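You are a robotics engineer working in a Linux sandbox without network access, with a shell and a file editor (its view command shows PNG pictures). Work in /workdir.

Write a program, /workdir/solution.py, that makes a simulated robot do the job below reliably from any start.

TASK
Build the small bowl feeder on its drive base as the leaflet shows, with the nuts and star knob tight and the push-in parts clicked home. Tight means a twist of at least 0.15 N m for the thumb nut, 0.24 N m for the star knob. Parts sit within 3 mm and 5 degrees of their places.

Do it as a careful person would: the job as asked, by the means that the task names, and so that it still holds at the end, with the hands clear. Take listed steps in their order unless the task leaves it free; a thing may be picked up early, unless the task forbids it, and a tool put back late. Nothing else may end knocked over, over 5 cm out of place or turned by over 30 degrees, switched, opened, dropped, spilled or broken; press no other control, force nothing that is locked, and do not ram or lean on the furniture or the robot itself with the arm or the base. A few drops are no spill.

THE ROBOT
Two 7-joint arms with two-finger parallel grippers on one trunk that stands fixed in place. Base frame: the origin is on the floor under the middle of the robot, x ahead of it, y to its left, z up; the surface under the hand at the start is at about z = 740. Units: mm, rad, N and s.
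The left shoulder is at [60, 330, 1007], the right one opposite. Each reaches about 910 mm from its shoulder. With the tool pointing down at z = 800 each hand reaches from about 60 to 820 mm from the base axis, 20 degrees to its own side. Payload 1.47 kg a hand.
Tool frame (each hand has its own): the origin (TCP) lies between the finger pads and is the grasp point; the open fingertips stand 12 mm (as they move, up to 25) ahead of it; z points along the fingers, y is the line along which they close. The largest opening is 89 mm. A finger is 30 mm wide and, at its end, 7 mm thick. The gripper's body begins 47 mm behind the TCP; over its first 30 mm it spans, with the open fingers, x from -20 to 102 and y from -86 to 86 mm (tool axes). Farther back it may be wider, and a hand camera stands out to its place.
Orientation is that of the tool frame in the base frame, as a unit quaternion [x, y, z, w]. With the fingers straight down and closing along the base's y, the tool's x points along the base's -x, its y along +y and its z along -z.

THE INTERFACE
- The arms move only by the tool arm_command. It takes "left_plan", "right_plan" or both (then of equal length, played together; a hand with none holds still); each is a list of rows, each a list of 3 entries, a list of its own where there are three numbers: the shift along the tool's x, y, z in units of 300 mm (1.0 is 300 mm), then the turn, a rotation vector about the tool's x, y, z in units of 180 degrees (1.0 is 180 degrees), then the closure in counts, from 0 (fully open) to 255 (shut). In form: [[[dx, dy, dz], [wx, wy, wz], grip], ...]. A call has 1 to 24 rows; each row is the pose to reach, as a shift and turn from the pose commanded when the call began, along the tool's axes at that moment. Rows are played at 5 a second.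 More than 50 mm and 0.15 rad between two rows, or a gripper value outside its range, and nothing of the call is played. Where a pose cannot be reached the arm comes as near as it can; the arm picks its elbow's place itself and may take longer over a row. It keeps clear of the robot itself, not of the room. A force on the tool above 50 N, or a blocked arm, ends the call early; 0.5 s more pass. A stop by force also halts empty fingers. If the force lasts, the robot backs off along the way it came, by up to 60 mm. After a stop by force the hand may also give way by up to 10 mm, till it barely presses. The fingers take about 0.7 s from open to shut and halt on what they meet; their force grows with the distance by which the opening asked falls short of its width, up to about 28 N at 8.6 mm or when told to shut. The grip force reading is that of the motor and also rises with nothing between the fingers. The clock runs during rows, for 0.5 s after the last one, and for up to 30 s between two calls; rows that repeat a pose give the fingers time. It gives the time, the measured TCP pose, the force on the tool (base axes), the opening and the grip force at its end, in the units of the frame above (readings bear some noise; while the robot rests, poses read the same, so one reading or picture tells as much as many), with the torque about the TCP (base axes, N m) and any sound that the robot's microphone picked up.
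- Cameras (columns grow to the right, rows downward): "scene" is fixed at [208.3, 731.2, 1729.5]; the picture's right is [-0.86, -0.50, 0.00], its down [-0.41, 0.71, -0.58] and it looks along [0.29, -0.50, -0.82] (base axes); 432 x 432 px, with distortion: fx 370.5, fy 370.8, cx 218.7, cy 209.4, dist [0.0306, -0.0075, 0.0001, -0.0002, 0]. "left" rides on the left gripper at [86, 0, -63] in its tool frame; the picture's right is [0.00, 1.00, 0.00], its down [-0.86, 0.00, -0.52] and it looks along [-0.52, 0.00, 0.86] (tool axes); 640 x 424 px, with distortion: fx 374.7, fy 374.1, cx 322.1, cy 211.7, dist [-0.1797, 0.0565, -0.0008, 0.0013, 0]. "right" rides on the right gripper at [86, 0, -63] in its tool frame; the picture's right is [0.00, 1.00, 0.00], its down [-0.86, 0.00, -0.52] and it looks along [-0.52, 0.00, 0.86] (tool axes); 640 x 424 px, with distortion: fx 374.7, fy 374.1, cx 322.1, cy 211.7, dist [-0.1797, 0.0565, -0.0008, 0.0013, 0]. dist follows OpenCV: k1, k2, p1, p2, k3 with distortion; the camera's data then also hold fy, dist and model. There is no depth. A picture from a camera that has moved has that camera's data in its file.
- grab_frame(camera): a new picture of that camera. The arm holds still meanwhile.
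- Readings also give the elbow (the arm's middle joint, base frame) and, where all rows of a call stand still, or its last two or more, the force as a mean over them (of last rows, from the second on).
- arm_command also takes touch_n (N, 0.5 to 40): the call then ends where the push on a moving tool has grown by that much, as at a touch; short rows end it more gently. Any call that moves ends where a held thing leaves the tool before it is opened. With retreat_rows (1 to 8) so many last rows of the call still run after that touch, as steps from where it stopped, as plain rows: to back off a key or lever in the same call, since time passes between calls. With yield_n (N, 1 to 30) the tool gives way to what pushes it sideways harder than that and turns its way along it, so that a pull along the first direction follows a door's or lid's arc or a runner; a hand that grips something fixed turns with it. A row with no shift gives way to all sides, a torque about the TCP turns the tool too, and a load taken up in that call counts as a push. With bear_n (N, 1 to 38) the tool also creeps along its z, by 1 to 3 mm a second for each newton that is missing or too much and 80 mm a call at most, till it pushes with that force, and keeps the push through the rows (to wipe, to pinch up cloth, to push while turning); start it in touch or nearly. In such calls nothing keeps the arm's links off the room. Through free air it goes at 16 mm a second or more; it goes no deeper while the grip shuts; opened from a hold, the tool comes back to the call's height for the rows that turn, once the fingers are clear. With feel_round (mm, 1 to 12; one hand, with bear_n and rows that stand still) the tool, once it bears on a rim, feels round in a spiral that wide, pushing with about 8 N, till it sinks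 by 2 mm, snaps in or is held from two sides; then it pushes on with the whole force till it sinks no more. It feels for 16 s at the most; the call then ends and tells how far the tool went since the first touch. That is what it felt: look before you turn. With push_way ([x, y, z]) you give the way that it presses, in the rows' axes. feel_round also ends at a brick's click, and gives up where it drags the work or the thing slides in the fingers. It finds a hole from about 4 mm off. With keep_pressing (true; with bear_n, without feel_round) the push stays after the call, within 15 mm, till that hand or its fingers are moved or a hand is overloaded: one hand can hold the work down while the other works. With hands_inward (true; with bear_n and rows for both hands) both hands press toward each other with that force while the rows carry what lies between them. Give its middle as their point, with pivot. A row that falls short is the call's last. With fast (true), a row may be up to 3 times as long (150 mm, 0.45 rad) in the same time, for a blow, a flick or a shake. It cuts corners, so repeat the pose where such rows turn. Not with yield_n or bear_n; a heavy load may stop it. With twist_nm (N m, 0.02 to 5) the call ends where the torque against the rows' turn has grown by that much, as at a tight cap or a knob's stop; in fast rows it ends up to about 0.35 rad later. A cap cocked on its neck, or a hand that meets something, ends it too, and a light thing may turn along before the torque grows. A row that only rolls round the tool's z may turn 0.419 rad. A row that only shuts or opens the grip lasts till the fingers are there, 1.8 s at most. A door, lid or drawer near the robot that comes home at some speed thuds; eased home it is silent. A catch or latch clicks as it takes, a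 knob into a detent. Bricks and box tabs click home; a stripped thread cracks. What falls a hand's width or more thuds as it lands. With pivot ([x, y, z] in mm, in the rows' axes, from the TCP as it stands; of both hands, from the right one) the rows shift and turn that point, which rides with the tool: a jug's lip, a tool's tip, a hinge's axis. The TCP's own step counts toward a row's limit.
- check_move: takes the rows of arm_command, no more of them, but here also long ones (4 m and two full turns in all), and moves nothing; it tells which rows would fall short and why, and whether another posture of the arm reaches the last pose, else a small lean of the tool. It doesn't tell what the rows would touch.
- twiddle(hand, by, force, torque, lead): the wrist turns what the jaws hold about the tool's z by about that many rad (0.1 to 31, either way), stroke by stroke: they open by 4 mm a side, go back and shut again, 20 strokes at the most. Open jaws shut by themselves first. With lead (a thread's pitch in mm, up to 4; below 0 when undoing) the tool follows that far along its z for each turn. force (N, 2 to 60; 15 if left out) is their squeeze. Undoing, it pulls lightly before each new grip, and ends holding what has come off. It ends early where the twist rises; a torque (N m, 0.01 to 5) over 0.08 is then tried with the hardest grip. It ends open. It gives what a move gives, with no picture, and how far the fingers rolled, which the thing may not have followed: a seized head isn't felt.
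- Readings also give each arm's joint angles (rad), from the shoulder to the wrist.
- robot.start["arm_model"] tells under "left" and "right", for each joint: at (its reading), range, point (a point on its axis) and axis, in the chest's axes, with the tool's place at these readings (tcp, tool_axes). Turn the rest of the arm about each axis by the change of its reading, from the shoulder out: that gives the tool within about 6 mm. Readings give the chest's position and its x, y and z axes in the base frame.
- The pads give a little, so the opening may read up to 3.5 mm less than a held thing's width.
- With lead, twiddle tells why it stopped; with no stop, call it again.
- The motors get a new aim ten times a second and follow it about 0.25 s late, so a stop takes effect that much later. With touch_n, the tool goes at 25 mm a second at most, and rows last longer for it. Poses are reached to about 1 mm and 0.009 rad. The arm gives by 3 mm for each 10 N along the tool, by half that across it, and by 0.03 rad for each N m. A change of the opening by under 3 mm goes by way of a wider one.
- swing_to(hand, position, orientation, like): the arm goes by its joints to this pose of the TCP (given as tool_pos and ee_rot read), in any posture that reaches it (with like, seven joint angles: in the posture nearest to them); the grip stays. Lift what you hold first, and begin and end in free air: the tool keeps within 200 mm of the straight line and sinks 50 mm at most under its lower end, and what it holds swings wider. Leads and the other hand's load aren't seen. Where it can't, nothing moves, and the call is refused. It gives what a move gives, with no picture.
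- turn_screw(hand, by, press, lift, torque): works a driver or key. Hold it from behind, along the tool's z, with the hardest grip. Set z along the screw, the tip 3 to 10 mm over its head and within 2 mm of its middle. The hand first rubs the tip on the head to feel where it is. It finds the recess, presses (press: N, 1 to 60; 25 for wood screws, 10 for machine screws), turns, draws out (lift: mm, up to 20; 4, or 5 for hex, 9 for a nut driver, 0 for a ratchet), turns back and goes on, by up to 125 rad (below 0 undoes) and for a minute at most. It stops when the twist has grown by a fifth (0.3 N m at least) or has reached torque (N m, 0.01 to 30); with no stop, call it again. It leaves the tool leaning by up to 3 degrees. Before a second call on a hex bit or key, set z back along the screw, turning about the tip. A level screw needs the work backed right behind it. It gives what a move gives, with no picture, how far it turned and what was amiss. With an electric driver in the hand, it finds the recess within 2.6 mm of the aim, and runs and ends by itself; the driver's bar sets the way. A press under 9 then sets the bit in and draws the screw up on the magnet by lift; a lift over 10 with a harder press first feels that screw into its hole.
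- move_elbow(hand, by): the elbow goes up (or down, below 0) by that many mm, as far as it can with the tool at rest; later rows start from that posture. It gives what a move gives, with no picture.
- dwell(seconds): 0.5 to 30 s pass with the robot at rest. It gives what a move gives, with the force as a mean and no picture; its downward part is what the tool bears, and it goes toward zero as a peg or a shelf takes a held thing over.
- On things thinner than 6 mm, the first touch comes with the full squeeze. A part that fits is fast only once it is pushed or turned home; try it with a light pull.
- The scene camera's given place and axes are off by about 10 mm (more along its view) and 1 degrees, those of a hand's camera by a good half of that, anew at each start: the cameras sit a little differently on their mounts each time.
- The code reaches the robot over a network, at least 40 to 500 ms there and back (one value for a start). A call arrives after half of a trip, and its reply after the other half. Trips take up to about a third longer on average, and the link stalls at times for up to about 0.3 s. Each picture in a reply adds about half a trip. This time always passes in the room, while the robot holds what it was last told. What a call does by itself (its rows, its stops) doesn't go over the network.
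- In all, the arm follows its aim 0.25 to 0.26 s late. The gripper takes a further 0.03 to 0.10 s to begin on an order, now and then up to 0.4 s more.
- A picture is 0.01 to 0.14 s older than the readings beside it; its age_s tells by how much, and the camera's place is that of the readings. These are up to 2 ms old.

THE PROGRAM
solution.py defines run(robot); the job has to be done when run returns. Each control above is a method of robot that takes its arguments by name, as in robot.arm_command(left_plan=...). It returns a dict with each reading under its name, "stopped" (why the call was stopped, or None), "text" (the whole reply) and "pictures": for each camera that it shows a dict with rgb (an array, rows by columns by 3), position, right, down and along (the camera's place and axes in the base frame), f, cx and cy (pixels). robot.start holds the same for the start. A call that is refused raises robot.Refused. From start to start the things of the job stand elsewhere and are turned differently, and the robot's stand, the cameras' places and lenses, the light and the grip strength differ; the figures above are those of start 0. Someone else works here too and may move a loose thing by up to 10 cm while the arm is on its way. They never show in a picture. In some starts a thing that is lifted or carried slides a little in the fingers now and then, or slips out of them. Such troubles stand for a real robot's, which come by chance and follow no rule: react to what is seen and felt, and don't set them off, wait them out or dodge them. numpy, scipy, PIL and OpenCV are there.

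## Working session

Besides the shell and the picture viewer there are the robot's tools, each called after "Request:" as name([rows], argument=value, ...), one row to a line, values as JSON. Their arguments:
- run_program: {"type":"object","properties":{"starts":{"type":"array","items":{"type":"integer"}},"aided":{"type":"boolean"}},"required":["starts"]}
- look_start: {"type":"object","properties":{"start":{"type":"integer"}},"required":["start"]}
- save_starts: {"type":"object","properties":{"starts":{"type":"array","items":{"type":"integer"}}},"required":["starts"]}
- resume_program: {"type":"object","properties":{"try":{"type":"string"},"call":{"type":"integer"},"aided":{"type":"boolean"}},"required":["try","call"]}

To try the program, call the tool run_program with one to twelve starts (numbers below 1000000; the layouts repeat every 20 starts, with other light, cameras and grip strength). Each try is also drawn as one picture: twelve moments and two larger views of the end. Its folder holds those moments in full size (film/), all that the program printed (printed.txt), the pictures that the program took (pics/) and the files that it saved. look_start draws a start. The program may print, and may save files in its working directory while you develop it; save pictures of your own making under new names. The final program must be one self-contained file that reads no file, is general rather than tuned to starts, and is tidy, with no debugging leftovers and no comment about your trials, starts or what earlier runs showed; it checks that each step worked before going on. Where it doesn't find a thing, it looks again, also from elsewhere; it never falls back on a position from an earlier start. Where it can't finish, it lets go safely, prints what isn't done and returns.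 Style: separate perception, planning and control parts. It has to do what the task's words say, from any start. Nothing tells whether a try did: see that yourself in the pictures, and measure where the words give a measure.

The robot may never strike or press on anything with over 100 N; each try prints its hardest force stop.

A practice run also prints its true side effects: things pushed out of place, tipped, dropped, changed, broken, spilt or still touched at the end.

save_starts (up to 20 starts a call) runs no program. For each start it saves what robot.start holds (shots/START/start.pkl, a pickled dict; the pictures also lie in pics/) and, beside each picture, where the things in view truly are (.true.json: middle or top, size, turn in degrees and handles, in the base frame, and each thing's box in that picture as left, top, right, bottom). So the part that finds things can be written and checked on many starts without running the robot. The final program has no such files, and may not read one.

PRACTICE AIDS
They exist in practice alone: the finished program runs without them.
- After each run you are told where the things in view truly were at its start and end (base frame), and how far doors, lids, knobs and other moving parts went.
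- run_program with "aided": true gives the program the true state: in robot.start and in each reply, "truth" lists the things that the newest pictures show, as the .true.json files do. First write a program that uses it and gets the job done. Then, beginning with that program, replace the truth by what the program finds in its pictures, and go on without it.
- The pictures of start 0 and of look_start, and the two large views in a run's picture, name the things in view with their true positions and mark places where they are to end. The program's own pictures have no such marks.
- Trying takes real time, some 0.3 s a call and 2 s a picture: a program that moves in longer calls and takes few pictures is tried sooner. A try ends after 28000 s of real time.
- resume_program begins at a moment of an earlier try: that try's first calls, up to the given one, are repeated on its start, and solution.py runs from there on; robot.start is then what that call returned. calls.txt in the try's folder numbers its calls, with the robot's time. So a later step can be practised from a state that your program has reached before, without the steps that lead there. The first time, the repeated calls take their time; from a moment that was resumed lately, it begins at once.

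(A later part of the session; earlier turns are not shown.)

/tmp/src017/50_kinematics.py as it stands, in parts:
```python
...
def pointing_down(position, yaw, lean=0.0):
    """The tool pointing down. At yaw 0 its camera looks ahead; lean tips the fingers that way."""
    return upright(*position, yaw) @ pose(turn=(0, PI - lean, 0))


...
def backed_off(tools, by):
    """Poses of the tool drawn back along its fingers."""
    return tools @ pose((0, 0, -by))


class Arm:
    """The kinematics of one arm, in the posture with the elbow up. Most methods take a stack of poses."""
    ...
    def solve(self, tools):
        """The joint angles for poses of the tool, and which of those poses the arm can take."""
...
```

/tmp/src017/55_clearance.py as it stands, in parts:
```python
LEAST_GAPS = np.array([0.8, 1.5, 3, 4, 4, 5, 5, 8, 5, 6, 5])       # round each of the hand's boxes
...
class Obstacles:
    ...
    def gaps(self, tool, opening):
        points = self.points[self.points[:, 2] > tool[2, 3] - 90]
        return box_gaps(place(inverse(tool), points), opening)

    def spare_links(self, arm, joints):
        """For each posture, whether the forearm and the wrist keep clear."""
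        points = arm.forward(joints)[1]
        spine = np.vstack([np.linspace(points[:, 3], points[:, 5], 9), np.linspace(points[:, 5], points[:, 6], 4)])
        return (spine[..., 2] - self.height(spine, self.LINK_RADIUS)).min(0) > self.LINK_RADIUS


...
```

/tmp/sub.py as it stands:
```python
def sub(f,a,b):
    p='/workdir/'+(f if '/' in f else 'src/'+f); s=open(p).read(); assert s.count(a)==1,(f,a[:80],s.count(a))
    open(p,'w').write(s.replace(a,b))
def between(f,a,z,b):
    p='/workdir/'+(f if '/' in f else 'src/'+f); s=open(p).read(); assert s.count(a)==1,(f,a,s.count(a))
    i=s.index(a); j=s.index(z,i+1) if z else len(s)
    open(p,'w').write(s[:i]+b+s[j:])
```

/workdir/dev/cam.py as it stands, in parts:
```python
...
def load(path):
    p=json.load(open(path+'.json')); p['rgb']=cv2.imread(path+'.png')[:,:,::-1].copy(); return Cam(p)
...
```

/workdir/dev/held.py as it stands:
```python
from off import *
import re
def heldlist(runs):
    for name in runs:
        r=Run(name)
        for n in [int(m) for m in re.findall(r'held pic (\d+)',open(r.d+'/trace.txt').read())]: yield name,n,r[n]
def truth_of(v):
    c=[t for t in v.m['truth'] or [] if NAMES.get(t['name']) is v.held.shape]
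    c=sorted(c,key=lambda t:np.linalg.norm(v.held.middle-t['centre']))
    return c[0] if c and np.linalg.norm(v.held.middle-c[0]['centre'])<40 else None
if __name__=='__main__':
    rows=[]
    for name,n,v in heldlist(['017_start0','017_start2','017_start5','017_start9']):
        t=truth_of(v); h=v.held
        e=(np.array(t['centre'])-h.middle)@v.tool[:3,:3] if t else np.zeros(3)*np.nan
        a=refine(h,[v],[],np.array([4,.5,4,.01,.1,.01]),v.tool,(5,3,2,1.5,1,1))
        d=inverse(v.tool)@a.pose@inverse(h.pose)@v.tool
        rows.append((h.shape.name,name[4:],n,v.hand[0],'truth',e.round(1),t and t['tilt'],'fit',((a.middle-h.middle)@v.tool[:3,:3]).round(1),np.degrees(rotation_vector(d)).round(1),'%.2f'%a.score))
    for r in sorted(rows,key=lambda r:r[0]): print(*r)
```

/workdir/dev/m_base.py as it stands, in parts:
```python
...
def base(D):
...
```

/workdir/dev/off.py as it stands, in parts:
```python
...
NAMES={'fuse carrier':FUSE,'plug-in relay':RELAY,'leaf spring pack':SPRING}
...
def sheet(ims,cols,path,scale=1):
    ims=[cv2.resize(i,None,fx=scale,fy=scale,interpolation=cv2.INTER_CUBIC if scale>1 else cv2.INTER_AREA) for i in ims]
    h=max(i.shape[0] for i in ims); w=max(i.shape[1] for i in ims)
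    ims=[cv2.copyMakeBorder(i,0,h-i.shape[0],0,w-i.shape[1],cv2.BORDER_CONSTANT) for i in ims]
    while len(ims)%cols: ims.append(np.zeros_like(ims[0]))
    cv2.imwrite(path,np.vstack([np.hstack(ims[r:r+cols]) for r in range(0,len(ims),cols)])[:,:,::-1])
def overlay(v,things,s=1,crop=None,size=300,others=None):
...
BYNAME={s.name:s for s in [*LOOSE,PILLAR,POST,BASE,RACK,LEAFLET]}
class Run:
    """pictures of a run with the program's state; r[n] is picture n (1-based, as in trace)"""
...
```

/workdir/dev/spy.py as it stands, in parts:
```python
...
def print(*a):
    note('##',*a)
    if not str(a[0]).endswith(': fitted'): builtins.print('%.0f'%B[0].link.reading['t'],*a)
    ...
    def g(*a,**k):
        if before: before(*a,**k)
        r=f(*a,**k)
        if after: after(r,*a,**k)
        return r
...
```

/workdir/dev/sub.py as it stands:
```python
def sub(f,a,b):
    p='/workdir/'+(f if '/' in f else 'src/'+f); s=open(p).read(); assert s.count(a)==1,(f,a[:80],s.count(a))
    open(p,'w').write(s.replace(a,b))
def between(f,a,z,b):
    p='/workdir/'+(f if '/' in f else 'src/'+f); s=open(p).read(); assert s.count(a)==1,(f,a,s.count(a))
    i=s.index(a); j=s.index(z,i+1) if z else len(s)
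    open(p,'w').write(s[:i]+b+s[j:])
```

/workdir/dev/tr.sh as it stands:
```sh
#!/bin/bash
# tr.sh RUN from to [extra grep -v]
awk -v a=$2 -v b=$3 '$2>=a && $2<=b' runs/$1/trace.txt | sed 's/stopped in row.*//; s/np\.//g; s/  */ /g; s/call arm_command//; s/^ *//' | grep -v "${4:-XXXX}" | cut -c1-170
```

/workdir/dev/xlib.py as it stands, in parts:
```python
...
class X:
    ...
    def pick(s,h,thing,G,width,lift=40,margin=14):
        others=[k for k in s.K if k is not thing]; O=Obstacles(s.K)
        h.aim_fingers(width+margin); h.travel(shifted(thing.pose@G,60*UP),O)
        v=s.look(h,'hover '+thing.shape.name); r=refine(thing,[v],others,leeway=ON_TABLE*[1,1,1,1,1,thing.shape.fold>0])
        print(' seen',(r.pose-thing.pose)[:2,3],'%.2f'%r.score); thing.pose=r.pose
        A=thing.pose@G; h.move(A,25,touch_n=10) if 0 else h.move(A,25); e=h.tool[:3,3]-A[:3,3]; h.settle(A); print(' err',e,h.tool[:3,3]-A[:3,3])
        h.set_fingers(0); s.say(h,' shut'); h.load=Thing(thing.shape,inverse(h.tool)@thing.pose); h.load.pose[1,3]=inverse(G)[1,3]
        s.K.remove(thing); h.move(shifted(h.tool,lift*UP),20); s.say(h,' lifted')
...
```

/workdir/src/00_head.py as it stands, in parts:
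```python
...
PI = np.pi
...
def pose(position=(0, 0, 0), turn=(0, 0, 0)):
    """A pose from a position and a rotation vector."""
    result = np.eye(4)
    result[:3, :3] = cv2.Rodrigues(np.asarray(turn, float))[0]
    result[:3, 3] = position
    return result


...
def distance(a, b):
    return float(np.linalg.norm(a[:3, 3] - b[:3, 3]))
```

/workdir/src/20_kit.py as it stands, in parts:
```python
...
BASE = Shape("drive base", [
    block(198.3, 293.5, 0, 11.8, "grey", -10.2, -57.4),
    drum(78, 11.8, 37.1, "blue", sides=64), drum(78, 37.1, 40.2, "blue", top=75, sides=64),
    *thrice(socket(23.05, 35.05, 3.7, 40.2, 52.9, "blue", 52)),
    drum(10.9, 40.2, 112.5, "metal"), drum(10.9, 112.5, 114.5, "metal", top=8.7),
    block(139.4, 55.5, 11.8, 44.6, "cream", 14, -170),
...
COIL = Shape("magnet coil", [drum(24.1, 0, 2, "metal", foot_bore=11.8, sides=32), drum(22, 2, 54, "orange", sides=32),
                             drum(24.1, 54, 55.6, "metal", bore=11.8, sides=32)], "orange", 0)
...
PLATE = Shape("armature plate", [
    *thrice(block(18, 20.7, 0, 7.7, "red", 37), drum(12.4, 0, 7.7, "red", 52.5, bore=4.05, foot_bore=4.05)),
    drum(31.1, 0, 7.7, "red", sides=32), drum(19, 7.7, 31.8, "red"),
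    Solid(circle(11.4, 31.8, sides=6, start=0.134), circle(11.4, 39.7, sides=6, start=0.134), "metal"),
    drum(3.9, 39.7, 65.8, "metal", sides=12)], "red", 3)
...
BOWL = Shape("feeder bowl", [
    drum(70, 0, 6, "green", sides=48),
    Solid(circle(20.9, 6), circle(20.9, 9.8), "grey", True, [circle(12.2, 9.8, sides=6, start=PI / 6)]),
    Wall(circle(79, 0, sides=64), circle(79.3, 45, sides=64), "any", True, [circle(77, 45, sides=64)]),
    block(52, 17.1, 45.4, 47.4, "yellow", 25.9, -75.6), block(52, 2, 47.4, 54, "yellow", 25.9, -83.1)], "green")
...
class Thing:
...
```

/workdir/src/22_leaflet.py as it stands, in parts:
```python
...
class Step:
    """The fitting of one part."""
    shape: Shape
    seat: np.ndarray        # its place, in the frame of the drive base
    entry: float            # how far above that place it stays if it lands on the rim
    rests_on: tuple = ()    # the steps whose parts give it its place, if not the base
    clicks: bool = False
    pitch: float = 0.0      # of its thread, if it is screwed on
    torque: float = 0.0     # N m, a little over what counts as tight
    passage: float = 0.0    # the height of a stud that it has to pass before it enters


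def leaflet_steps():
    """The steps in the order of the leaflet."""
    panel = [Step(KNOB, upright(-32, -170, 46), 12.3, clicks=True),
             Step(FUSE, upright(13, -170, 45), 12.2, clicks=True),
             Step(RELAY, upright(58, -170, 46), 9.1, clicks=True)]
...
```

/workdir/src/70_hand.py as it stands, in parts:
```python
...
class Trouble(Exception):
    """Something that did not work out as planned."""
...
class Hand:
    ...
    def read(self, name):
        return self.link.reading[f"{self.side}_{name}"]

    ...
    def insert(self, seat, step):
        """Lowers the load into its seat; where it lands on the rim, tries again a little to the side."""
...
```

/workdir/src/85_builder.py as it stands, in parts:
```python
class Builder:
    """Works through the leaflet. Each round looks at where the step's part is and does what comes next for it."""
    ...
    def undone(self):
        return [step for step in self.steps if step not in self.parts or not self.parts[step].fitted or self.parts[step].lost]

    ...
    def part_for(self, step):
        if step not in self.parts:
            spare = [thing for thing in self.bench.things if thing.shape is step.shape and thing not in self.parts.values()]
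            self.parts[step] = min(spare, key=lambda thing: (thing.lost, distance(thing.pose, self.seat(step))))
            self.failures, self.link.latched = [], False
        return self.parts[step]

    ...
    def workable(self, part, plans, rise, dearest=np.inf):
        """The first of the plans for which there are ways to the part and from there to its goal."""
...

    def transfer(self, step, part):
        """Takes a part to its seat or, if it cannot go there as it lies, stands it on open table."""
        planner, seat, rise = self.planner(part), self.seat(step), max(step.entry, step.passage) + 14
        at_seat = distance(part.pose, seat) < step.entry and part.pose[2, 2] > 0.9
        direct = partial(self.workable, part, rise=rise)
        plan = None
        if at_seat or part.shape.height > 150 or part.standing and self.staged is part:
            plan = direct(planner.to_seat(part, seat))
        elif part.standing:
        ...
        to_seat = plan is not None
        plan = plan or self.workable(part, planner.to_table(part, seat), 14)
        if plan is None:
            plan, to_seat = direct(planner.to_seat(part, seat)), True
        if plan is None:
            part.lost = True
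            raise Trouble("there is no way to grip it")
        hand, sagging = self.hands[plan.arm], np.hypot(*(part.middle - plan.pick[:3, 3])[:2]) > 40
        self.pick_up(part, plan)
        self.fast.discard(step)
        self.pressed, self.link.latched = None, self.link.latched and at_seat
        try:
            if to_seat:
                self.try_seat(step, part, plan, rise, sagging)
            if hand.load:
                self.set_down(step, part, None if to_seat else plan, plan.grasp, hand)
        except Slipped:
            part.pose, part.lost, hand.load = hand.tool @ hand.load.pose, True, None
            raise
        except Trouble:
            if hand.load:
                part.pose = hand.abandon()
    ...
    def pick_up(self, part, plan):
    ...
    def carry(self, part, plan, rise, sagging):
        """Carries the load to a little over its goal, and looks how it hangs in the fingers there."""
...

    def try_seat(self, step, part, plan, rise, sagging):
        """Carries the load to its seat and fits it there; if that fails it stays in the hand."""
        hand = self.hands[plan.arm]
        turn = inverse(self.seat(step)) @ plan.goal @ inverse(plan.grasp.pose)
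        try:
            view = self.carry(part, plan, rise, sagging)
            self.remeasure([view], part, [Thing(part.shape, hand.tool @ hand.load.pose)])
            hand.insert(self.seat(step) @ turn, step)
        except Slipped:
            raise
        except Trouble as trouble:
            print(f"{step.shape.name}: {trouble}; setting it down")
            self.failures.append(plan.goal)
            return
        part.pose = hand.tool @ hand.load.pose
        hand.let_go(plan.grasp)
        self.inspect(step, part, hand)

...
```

View /workdir/v/a.png

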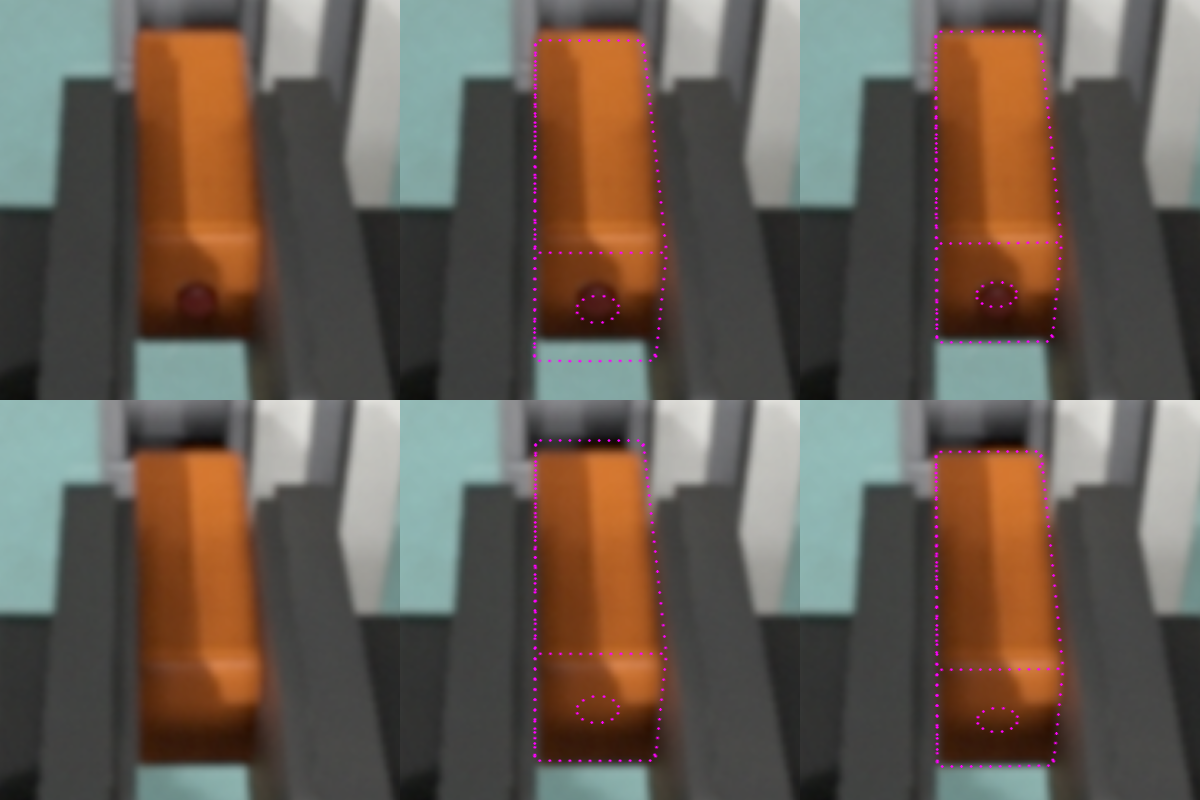

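```bash
cd /workdir/dev && cat > /tmp/t3.py <<'E'
import sys; sys.path.insert(0,'/workdir/dev')
from held import *
import collections
rows=[]; cnt=collections.Counter()
for d in sorted(glob.glob('/workdir/runs/018_*')):
    name=os.path.basename(d); meta=pickle.load(open(d+'/meta.pkl','rb')); tr=open(d+'/trace.txt').read()
    for n,a,b,sc in re.findall(r'held pic (\d+) \[(.*?)\] \[(.*?)\] (\S+)',tr):
        m=meta[int(n)-1]; sh=BYNAME[m['load'][0]]; h=Thing(sh,m['tool']@m['load'][1])
        c=sorted([t for t in m['truth'] or [] if NAMES.get(t['name']) is sh],key=lambda t:np.linalg.norm(h.middle-t['centre']))
        t=c[0] if c and np.linalg.norm(h.middle-c[0]['centre'])<40 else None
        e=(np.array(t['centre'])-h.middle)@m['tool'][:3,:3] if t else np.zeros(3)*np.nan
        a=np.array(a.split(),float); cnt[name[9:]]+=1
        lean=np.degrees(np.arcsin(-m['tool'][2,0]))
        if (np.abs(a).max()>.1 and sh is not BOWL) or (np.abs(e).max()>2.6 and sh not in (PLATE,)) or float(sc)<.22: print(name[9:],sh.name[-7:],n,'lean %d'%lean,'true',e.round(0),t and t['tilt'],'fit',a,np.array(b.split(),float).round(0),sc)
    T=[t['tilt'] for m in meta for t in m['truth'] or [] if t['name']=='magnet coil']
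    if name=='018_start12': print('coil tilt',T[-1])
print(cnt)
E
OMP_NUM_THREADS=1 python /tmp/t3.py | sed 's/  */ /g'
```

```text
1 er bowl 58 lean 0 true [ 0. -1. 8.] 1 fit [ 0.2 -1.2 7.6] [ 2. -0. 0.] 0.44
10 fuse 21 lean 0 true [nan nan nan] None fit [-0. -0. 2.1] [-0. -0. -0.] 0.39
10 pillar 74 lean 0 true [-0. -0. -1.] 1 fit [ 0. -0. 0.] [0. 0. 0.] 0.17
10 pillar 86 lean 75 true [-1. 0. -1.] 0 fit [ 1.6 0.4 -0.9] [-1. -0. -0.] 0.49
10 switch 102 lean 0 true [-1. -1. -0.] 0 fit [-0. 0. 0.] [-0. -0. 0.] 0.21
11 re post 111 lean 0 true [ 0. -0. 0.] 1 fit [-3.3 -0. 1.7] [ 0. -1. -0.] 0.45
12 et coil 31 lean 0 true [ 7. -2. 8.] 47 fit [-0. 0. 2.2] [ 0. -0. 0.] 0.15
12 et coil 32 lean 0 true [10. -2. 6.] 56 fit [-0. 0. 10.1] [ 0. -0. -0.] 0.18
12 et coil 48 lean 45 true [-11. 0. 12.] 158 fit [0. 0. 0.] [-0. -0. -0.] 0.06
12 pillar 98 lean 0 true [nan nan nan] None fit [ 0. -0. 0.] [-0. 0. 0.] 0.20
12 ed rail 108 lean 0 true [nan nan nan] None fit [-0. -0. 4.3] [ 0. 0. -0.] 0.33
12 sensor 111 lean 0 true [nan nan nan] None fit [-2.7 0.1 4.5] [ 0. 2. -0.] 0.46
12 sensor 128 lean 0 true [nan nan nan] None fit [-3.7 0.2 2.2] [ 0. 2. -0.] 0.48
coil tilt 179
14 er bowl 58 lean 0 true [-0. -1. 5.] 1 fit [-0.5 -0.5 3.9] [ 1. 0. -0.] 0.48
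3 pillar 92 lean 0 true [-0. -0. -0.] 0 fit [-0. -0. 0.] [-0. -0. 0.] 0.12
3 re post 110 lean 0 true [-0. 0. -0.] 0 fit [0. 0. 0.] [-0. -0. 0.] 0.18
Counter({'12': 23, '11': 22, '7': 21, '8': 21, '1': 20, '10': 20, '3': 20, '4': 20, '6': 20, '14': 19, '15': 16, '13': 1})
```

```bash
cd /workdir/dev && ./../dev/tr.sh 2>/dev/null; cd ..; dev/tr.sh 018_start12 270 640 "seated\|twiddle\|identify\|check\|feel" | cut -c1-130; cd dev; cat > /tmp/t2.py <<'E'
import sys; sys.path.insert(0,'/workdir/dev')
from held import *
r=Run('018_start12'); ims=[]
for n in (30,31,32,37,38,39,47,48,53,54,55,56):
    v=r[n]; h=v.held or [t for t in v.things if t.shape is COIL][0]
    t=[t for t in v.m['truth'] or [] if t['name']=='magnet coil']
    if t: h=Thing(COIL,pose(np.array(t[0]['centre'])-COIL.centre)); print(n,t[0]['tilt'],end='; ')
    ims+=[overlay(v,[],crop=h,size=290)]
sheet(ims,4,'/workdir/v/a.png')
E
OMP_NUM_THREADS=1 python /tmp/t2.py
```

```text
119 272 placed pic 29 3 [-0.3 0.1 -0. ] (0.0) 0.47
119 272 askew [ 0.6 -0.1 0.5] 2.1 deg 0.54
119 272 inspect [-0.3 0.1 0. ] angle 0.9 (True_, True_) latched
119 272 ## relay: fitted
119 272 pick magnet coil [598.3 145.5 0. ] tilt 0 yaw 7 left cost 0.0 grip 0.0 lean 0 -> 0 to [480.1 -44.8 40. ] tilt 0 yaw 150
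122 284 confirm magnet coil pic 30 [-0.2 0.1 -0. ] 0.59
127 292 gripped 45.2
129 296 held pic 31 [-0. 0. 2.2] [ 0. -0. 0.] 0.15 1522
195 367 ## magnet coil: the magnet coil did not find its seat; setting it down
197 372 held pic 32 [-0. 0. 10.1] [ 0. -0. -0.] 0.18 1440
201 377 set down [391.2 126.1 -0. ] tilt 0 yaw 150 0.13 lost
201 377 relocate magnet coil pic 34 [391.2 126.1 -0. ] tilt 0 yaw 150
217 431 relocated magnet coil [357.7 134.6 23.2] tilt 91 yaw -113 pic 39 
217 431 pick magnet coil [357.7 134.6 23.2] tilt 91 yaw -113 left cost 13.6 grip 0.3 lean 16 -> -60 to [408. 455.2 6.2] tilt 15 ya
219 466 confirm magnet coil pic 40 [-1.2 0.5 0. ] 0.56
224 474 gripped 42.7
225 479  None 
225 479 ## magnet coil: the magnet coil slipped out of the fingers; trying again
225 479 relocate magnet coil pic 41 [400.9 440. 22.9] tilt 21 yaw 96
244 533 relocated magnet coil [364. 311.1 23.3] tilt 90 yaw -151 pic 46 
244 533 pick magnet coil [364. 311.1 23.3] tilt 90 yaw -151 left cost 11.1 grip 0.0 lean -30 -> 45 to [414.2 451.6 6.2] tilt 15 ya
247 573 confirm magnet coil pic 47 [ 0.5 -0.2 -0. ] 0.42
252 581 gripped 47.9
254 586 held pic 48 [0. 0. 0.] [-0. -0. -0.] 0.06 1486
258 591 set down [388. 433.7 -0. ] tilt 0 yaw -150 0.26 lost
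258 591 relocate magnet coil pic 50 [388. 433.7 -0. ] tilt 0 yaw -150
265 608 relocated magnet coil [378.2 429.8 -0. ] tilt 0 yaw 0 pic 52 
265 608 pick magnet coil [378.2 429.8 -0. ] tilt 0 yaw 0 left cost 0.0 grip 0.0 lean 0 -> 0 to [480.1 -44.8 40. ] tilt 0 yaw 120
267 619 confirm magnet coil pic 53 [-0.3 0.1 -0. ] 0.67
272 627 gripped 47.0
275 634 held pic 54 [-0. -0. 0.] [-0. -0. 0.] 0.38 1547
30 0; 31 47; 32 56; 37 90; 38 90; 39 90; 47 90; 48 158; 53 180; 54 179; 
```

View /workdir/v/a.png

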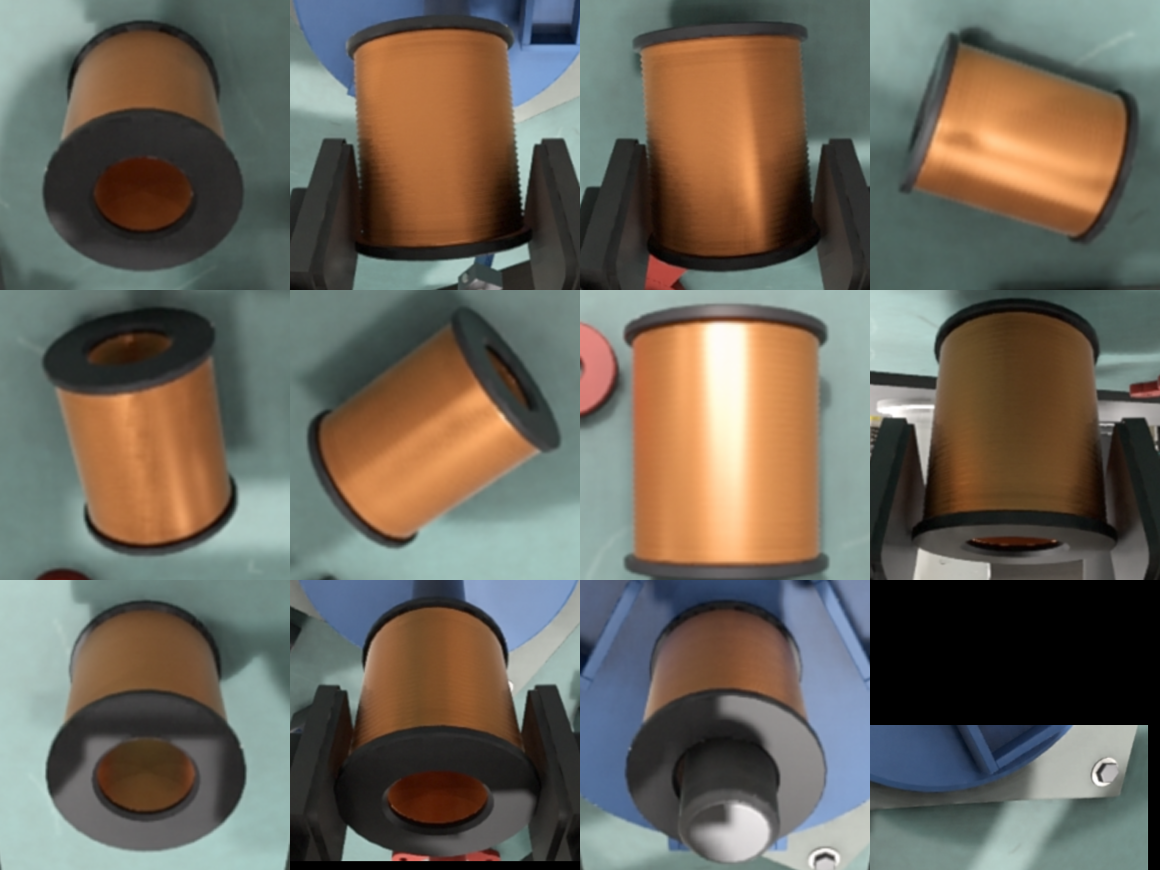

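```bash
cd /workdir && python - <<'E'
exec(open('/workdir/dev/sub.py').read())
U='85_builder.py'
between(U,'    def transfer(self','        self.pick_up(part, plan)\n','''    def at_seat(self, step, part):
        return distance(part.pose, self.seat(step)) < step.entry and part.pose[2, 2] > 0.9

    def choose(self, step, part):
        """A plan for a part, and whether it ends in the seat or on open table."""
        planner, seat = self.planner(part), self.seat(step)
        if self.at_seat(step, part) or part.shape.height > 150 or part.standing and self.staged is part:
            dearest = np.inf
        else:
            dearest = self.AWKWARD * part.standing
        for plans, to_seat, limit in ((planner.to_seat, True, dearest), (planner.to_table, False, np.inf), (planner.to_seat, True, np.inf)):
            plan = limit and self.workable(part, plans(part, seat), step.rise if to_seat else 14, limit)
            if plan:
                return plan, to_seat
        part.lost = True
        raise Trouble("there is no way to grip it")

    def transfer(self, step, part):
        """Takes a part to its seat or, if it cannot go there as it lies, stands it on open table."""
        (plan, to_seat), at_seat = self.choose(step, part), self.at_seat(step, part)
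        hand, sagging = self.hands[plan.arm], np.hypot(*(part.middle - plan.pick[:3, 3])[:2]) > 40
''')
sub(U,'self.try_seat(step, part, plan, rise, sagging)','self.try_seat(step, part, plan, sagging)')
sub(U,'def try_seat(self, step, part, plan, rise, sagging)','def try_seat(self, step, part, plan, sagging)')
sub(U,'view = self.carry(part, plan, rise, sagging)','view = self.carry(part, plan, step.rise, sagging)')
sub('22_leaflet.py','''before it enters
''','''before it enters

    @property
    def rise(self):
        """How high over its place the part is brought."""
        return max(self.entry, self.passage) + 14
''')
E
cat > dev/fake.py <<'E'
from off import *
class Fake:
    def __init__(s,n):
        s.start=pickle.load(open('/workdir/shots/%d/start.pkl'%(n%20),'rb'))
def builder(n,things,table):
    b=Builder(Fake(n)); b.link.reading=dict(b.link.reading)
    for h in b.hands.values():
        b.link.reading[h.side+'_tool_pos']=h.arm.waiting[:3,3]; b.link.reading[h.side+'_ee_rot']=Rotation.from_matrix(h.arm.waiting[:3,:3]).as_quat()
    b.bench.things=things; b.bench.table=table; b.bench.base=[t for t in things if t.shape is BASE][0]
    for step in b.steps:
        c=[t for t in things if t.shape is step.shape and t.fitted and distance(t.pose,b.bench.base.pose@step.seat)<8]
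        if c: b.parts[step]=c[0]
    return b
def from_run(name,pic=None):
    m=pickle.load(open('/workdir/runs/%s/meta.pkl'%name,'rb'))[-1 if pic is None else pic-1]
    return builder(int(name.split('start')[1]),[Thing(BYNAME[a],p,fitted=c) for a,p,c,d in m['things'] if a in BYNAME],m['table'])
def lean(T): return round(np.degrees(np.arccos(-T[2,2].clip(-1,1)))*np.sign(-T[2,0] or 1))
def show(b,step,part):
    t0=time.time()
    try: p,s=b.choose(step,part); return '%s cost %.1f grip %.1f lean %d skew %d %s %.1fs'%('seat' if s else 'table',p.cost,p.grasp.cost,lean(p.pick),np.degrees(np.arcsin(p.pick[2,1])),b.hands[p.arm].side[0],time.time()-t0)
    except Trouble: part.lost=False; return 'NONE %.1fs'%(time.time()-t0)
E
cat > /tmp/t4.py <<'E'
import sys; sys.path.insert(0,'/workdir/dev')
from fake import *
b=from_run('018_start13'); step=b.undone()[0]; part=b.part_for(step); print(step.shape.name,part.pose[:3,3],[(t.shape.name,t.pose[:2,3].round()) for t in b.bench.things if distance(t.pose,part.pose)<200])
P=b.planner(part); arm=list(b.hands)[1]; print(arm.shoulder)
for ln in (-30,-15,-7,0,7,15,30):
    row=[]
    for yaw in range(0,360,30):
        T=pointing_down(part.pose[:3,3]+[0,0,21+17],np.radians(yaw),np.radians(ln)); TT=np.array([T,backed_off(T,50)])
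        j,ok=arm.solve(TT); g=np.minimum(*(P.obstacles.gaps(backed_off(T,by),26) for by in (0,35)))
        row.append('%s%s%s%2d/%-3.0f'%('R' if ok[0] else '-','R' if ok[1] else '-','L' if P.obstacles.spare_links(arm,j).all() else '-',(g-LEAST_GAPS).argmin(),g[(g-LEAST_GAPS).argmin()]))
    print('%3d'%ln,' '.join(row))
print(arm.limits, arm.points-arm.shoulder, arm.at)
for q in (.62,.5,.4,.3,.2):
    Arm.STRAIGHTEST=q; rs=np.arange(690,780,2.); ok=arm.solve(np.array([pointing_down([60+r,-330,755],PI/2) for r in rs]))[1]; print(q,rs[ok].max())
E
OMP_NUM_THREADS=1 python /tmp/t4.py; python - <<'E'
import json,glob,numpy as np,collections
D=collections.defaultdict(list)
for n in range(20):
    seen={}
    for f in glob.glob('/workdir/shots/%d/**/*.true.json'%n,recursive=True):
        t=json.load(open(f)); t=t if isinstance(t,list) else t.get('things',t)
        for x in t: seen[(x['name'],tuple(x['centre']))]=x
    for (nm,c),x in seen.items(): D[nm].append(round(min(np.hypot(c[0]-60,c[1]-s) for s in (330,-330))))
for k,v in D.items(): print(k,len(v),sorted(v)[:2],sorted(v)[-4:])
E
```

```text
fuse [ 720.29 -336.97  740.  ] [('rack', array([ 665., -310.])), ('feed rail', array([ 584., -321.])), ('level switch', array([ 722., -172.])), ('thumb nut', array([ 768., -247.])), ('fuse', array([ 720., -337.])), ('square post', array([ 665., -370.])), ('rail pillar', array([ 665., -310.])), ('rail pillar', array([ 665., -250.]))]
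[  60. -330. 1007.]
-30 --L 9/0   --- 9/0   --- 5/2   RR- 7/0   RR- 7/0   RR- 7/0   --- 7/0   RR- 7/0   RR- 7/0   RR- 7/0   --- 4/0   --- 9/0  
-15 --- 9/0   R-- 9/0   RR- 7/0   RR- 7/0   RR- 7/0   RR- 7/0   RR- 7/0   RR- 7/0   RR- 7/0   RR- 7/0   RR- 7/0   R-- 9/0  
 -7 --- 9/0   RR- 7/0   RR- 7/0   RR- 7/0   RR- 7/0   RR- 7/0   RR- 7/0   RR- 7/0   RR- 7/0   RR- 7/0   RR- 7/0   RR- 7/0  
  0 --- 7/6   RR- 7/0   RR- 7/0   RR- 7/0   RR- 7/0   RR- 7/0   RR- 8/0   RR- 7/0   RR- 7/0   RR- 7/0   RR- 7/0   RR- 7/0  
  7 --- 7/0   RR- 7/0   RR- 7/0   RR- 7/0   RR- 7/0   RR- 7/0   RR- 8/3   RR- 7/0   RR- 7/0   RR- 7/0   RR- 7/0   RR- 7/0  
 15 --- 7/0   RR- 7/0   RR- 7/0   RR- 7/0   RR- 7/0   R-- 7/13  --- 8/16  R-- 1/9   RR- 7/0   RR- 7/0   RR- 7/0   RR- 7/0  
 30 --- 7/0   RR- 7/0   RR- 7/0   RR- 7/0   --- 4/0   --- 0/6   --L 0/12  --- 0/6   --- 5/2   RR- 7/0   RR- 7/0   RR- 7/0  
[[-3.05  3.05]
 [-2.02  2.06]
 [-3.05  3.05]
 [-0.05  3.16]
 [-3.05  3.05]
 [-1.66  3.11]
 [-3.05  3.05]] [[   0.     0.     0. ]
 [   0.     0.     0. ]
 [ -74.6 -144.4  243.8]
 [ -37.2 -118.9  270.3]
 [ 228.5   94.6  354.5]
 [ 228.5   94.6  354.5]
 [ 285.2  145.3  257.5]] [ 1.09 -0.59 -0.42  2.09 -0.23  1.6  -2.41]
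0.62 720.0
0.5 724.0
0.4 724.0
0.3 724.0
0.2 724.0
magnet coil 20 [299, 405] [681, 683, 721, 725]
leaf spring pack 60 [191, 216] [688, 690, 695, 734]
armature plate 20 [254, 256] [346, 367, 394, 419]
feeder bowl 20 [465, 465] [571, 588, 588, 617]
centre cone 20 [237, 262] [584, 628, 667, 708]
feed rail 20 [356, 358] [643, 716, 742, 777]
square post 20 [505, 505] [606, 606, 612, 661]
level switch 20 [281, 293] [705, 726, 733, 747]
thumb nut 60 [224, 263] [668, 681, 713, 716]
star knob 20 [231, 247] [431, 561, 651, 742]
rail pillar 40 [505, 505] [619, 619, 656, 656]
```

```bash
cd /workdir && ls && wc -l src/* && cat dev/sub.py && cat dev/fake.py
```

```text
dev
pics
runs
shots
solution.py
src
start0
v
    86 src/00_head.py
   103 src/10_solids.py
   117 src/20_kit.py
    65 src/22_leaflet.py
    25 src/25_gripper.py
   143 src/30_views.py
   174 src/35_edges.py
   225 src/40_search.py
    79 src/50_kinematics.py
   152 src/55_clearance.py
   192 src/60_grasps.py
   207 src/70_hand.py
   164 src/80_bench.py
   288 src/85_builder.py
  2020 total
def sub(f,a,b):
    p='/workdir/'+(f if '/' in f else 'src/'+f); s=open(p).read(); assert s.count(a)==1,(f,a[:80],s.count(a))
    open(p,'w').write(s.replace(a,b))
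def between(f,a,z,b):
    p='/workdir/'+(f if '/' in f else 'src/'+f); s=open(p).read(); assert s.count(a)==1,(f,a,s.count(a))
    i=s.index(a); j=s.index(z,i+1) if z else len(s)
    open(p,'w').write(s[:i]+b+s[j:])
from off import *
class Fake:
    def __init__(s,n):
        s.start=pickle.load(open('/workdir/shots/%d/start.pkl'%(n%20),'rb'))
def builder(n,things,table):
    b=Builder(Fake(n)); b.link.reading=dict(b.link.reading)
    for h in b.hands.values():
        b.link.reading[h.side+'_tool_pos']=h.arm.waiting[:3,3]; b.link.reading[h.side+'_ee_rot']=Rotation.from_matrix(h.arm.waiting[:3,:3]).as_quat()
    b.bench.things=things; b.bench.table=table; b.bench.base=[t for t in things if t.shape is BASE][0]
    for step in b.steps:
        c=[t for t in things if t.shape is step.shape and t.fitted and distance(t.pose,b.bench.base.pose@step.seat)<8]
        if c: b.parts[step]=c[0]
    return b
def from_run(name,pic=None):
    m=pickle.load(open('/workdir/runs/%s/meta.pkl'%name,'rb'))[-1 if pic is None else pic-1]
    return builder(int(name.split('start')[1]),[Thing(BYNAME[a],p,fitted=c) for a,p,c,d in m['things'] if a in BYNAME],m['table'])
def lean(T): return round(np.degrees(np.arccos(-T[2,2].clip(-1,1)))*np.sign(-T[2,0] or 1))
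def show(b,step,part):
    t0=time.time()
    try: p,s=b.choose(step,part); return '%s cost %.1f grip %.1f lean %d skew %d %s %.1fs'%('seat' if s else 'table',p.cost,p.grasp.cost,lean(p.pick),np.degrees(np.arcsin(p.pick[2,1])),b.hands[p.arm].side[0],time.time()-t0)
    except Trouble: part.lost=False; return 'NONE %.1fs'%(time.time()-t0)
```

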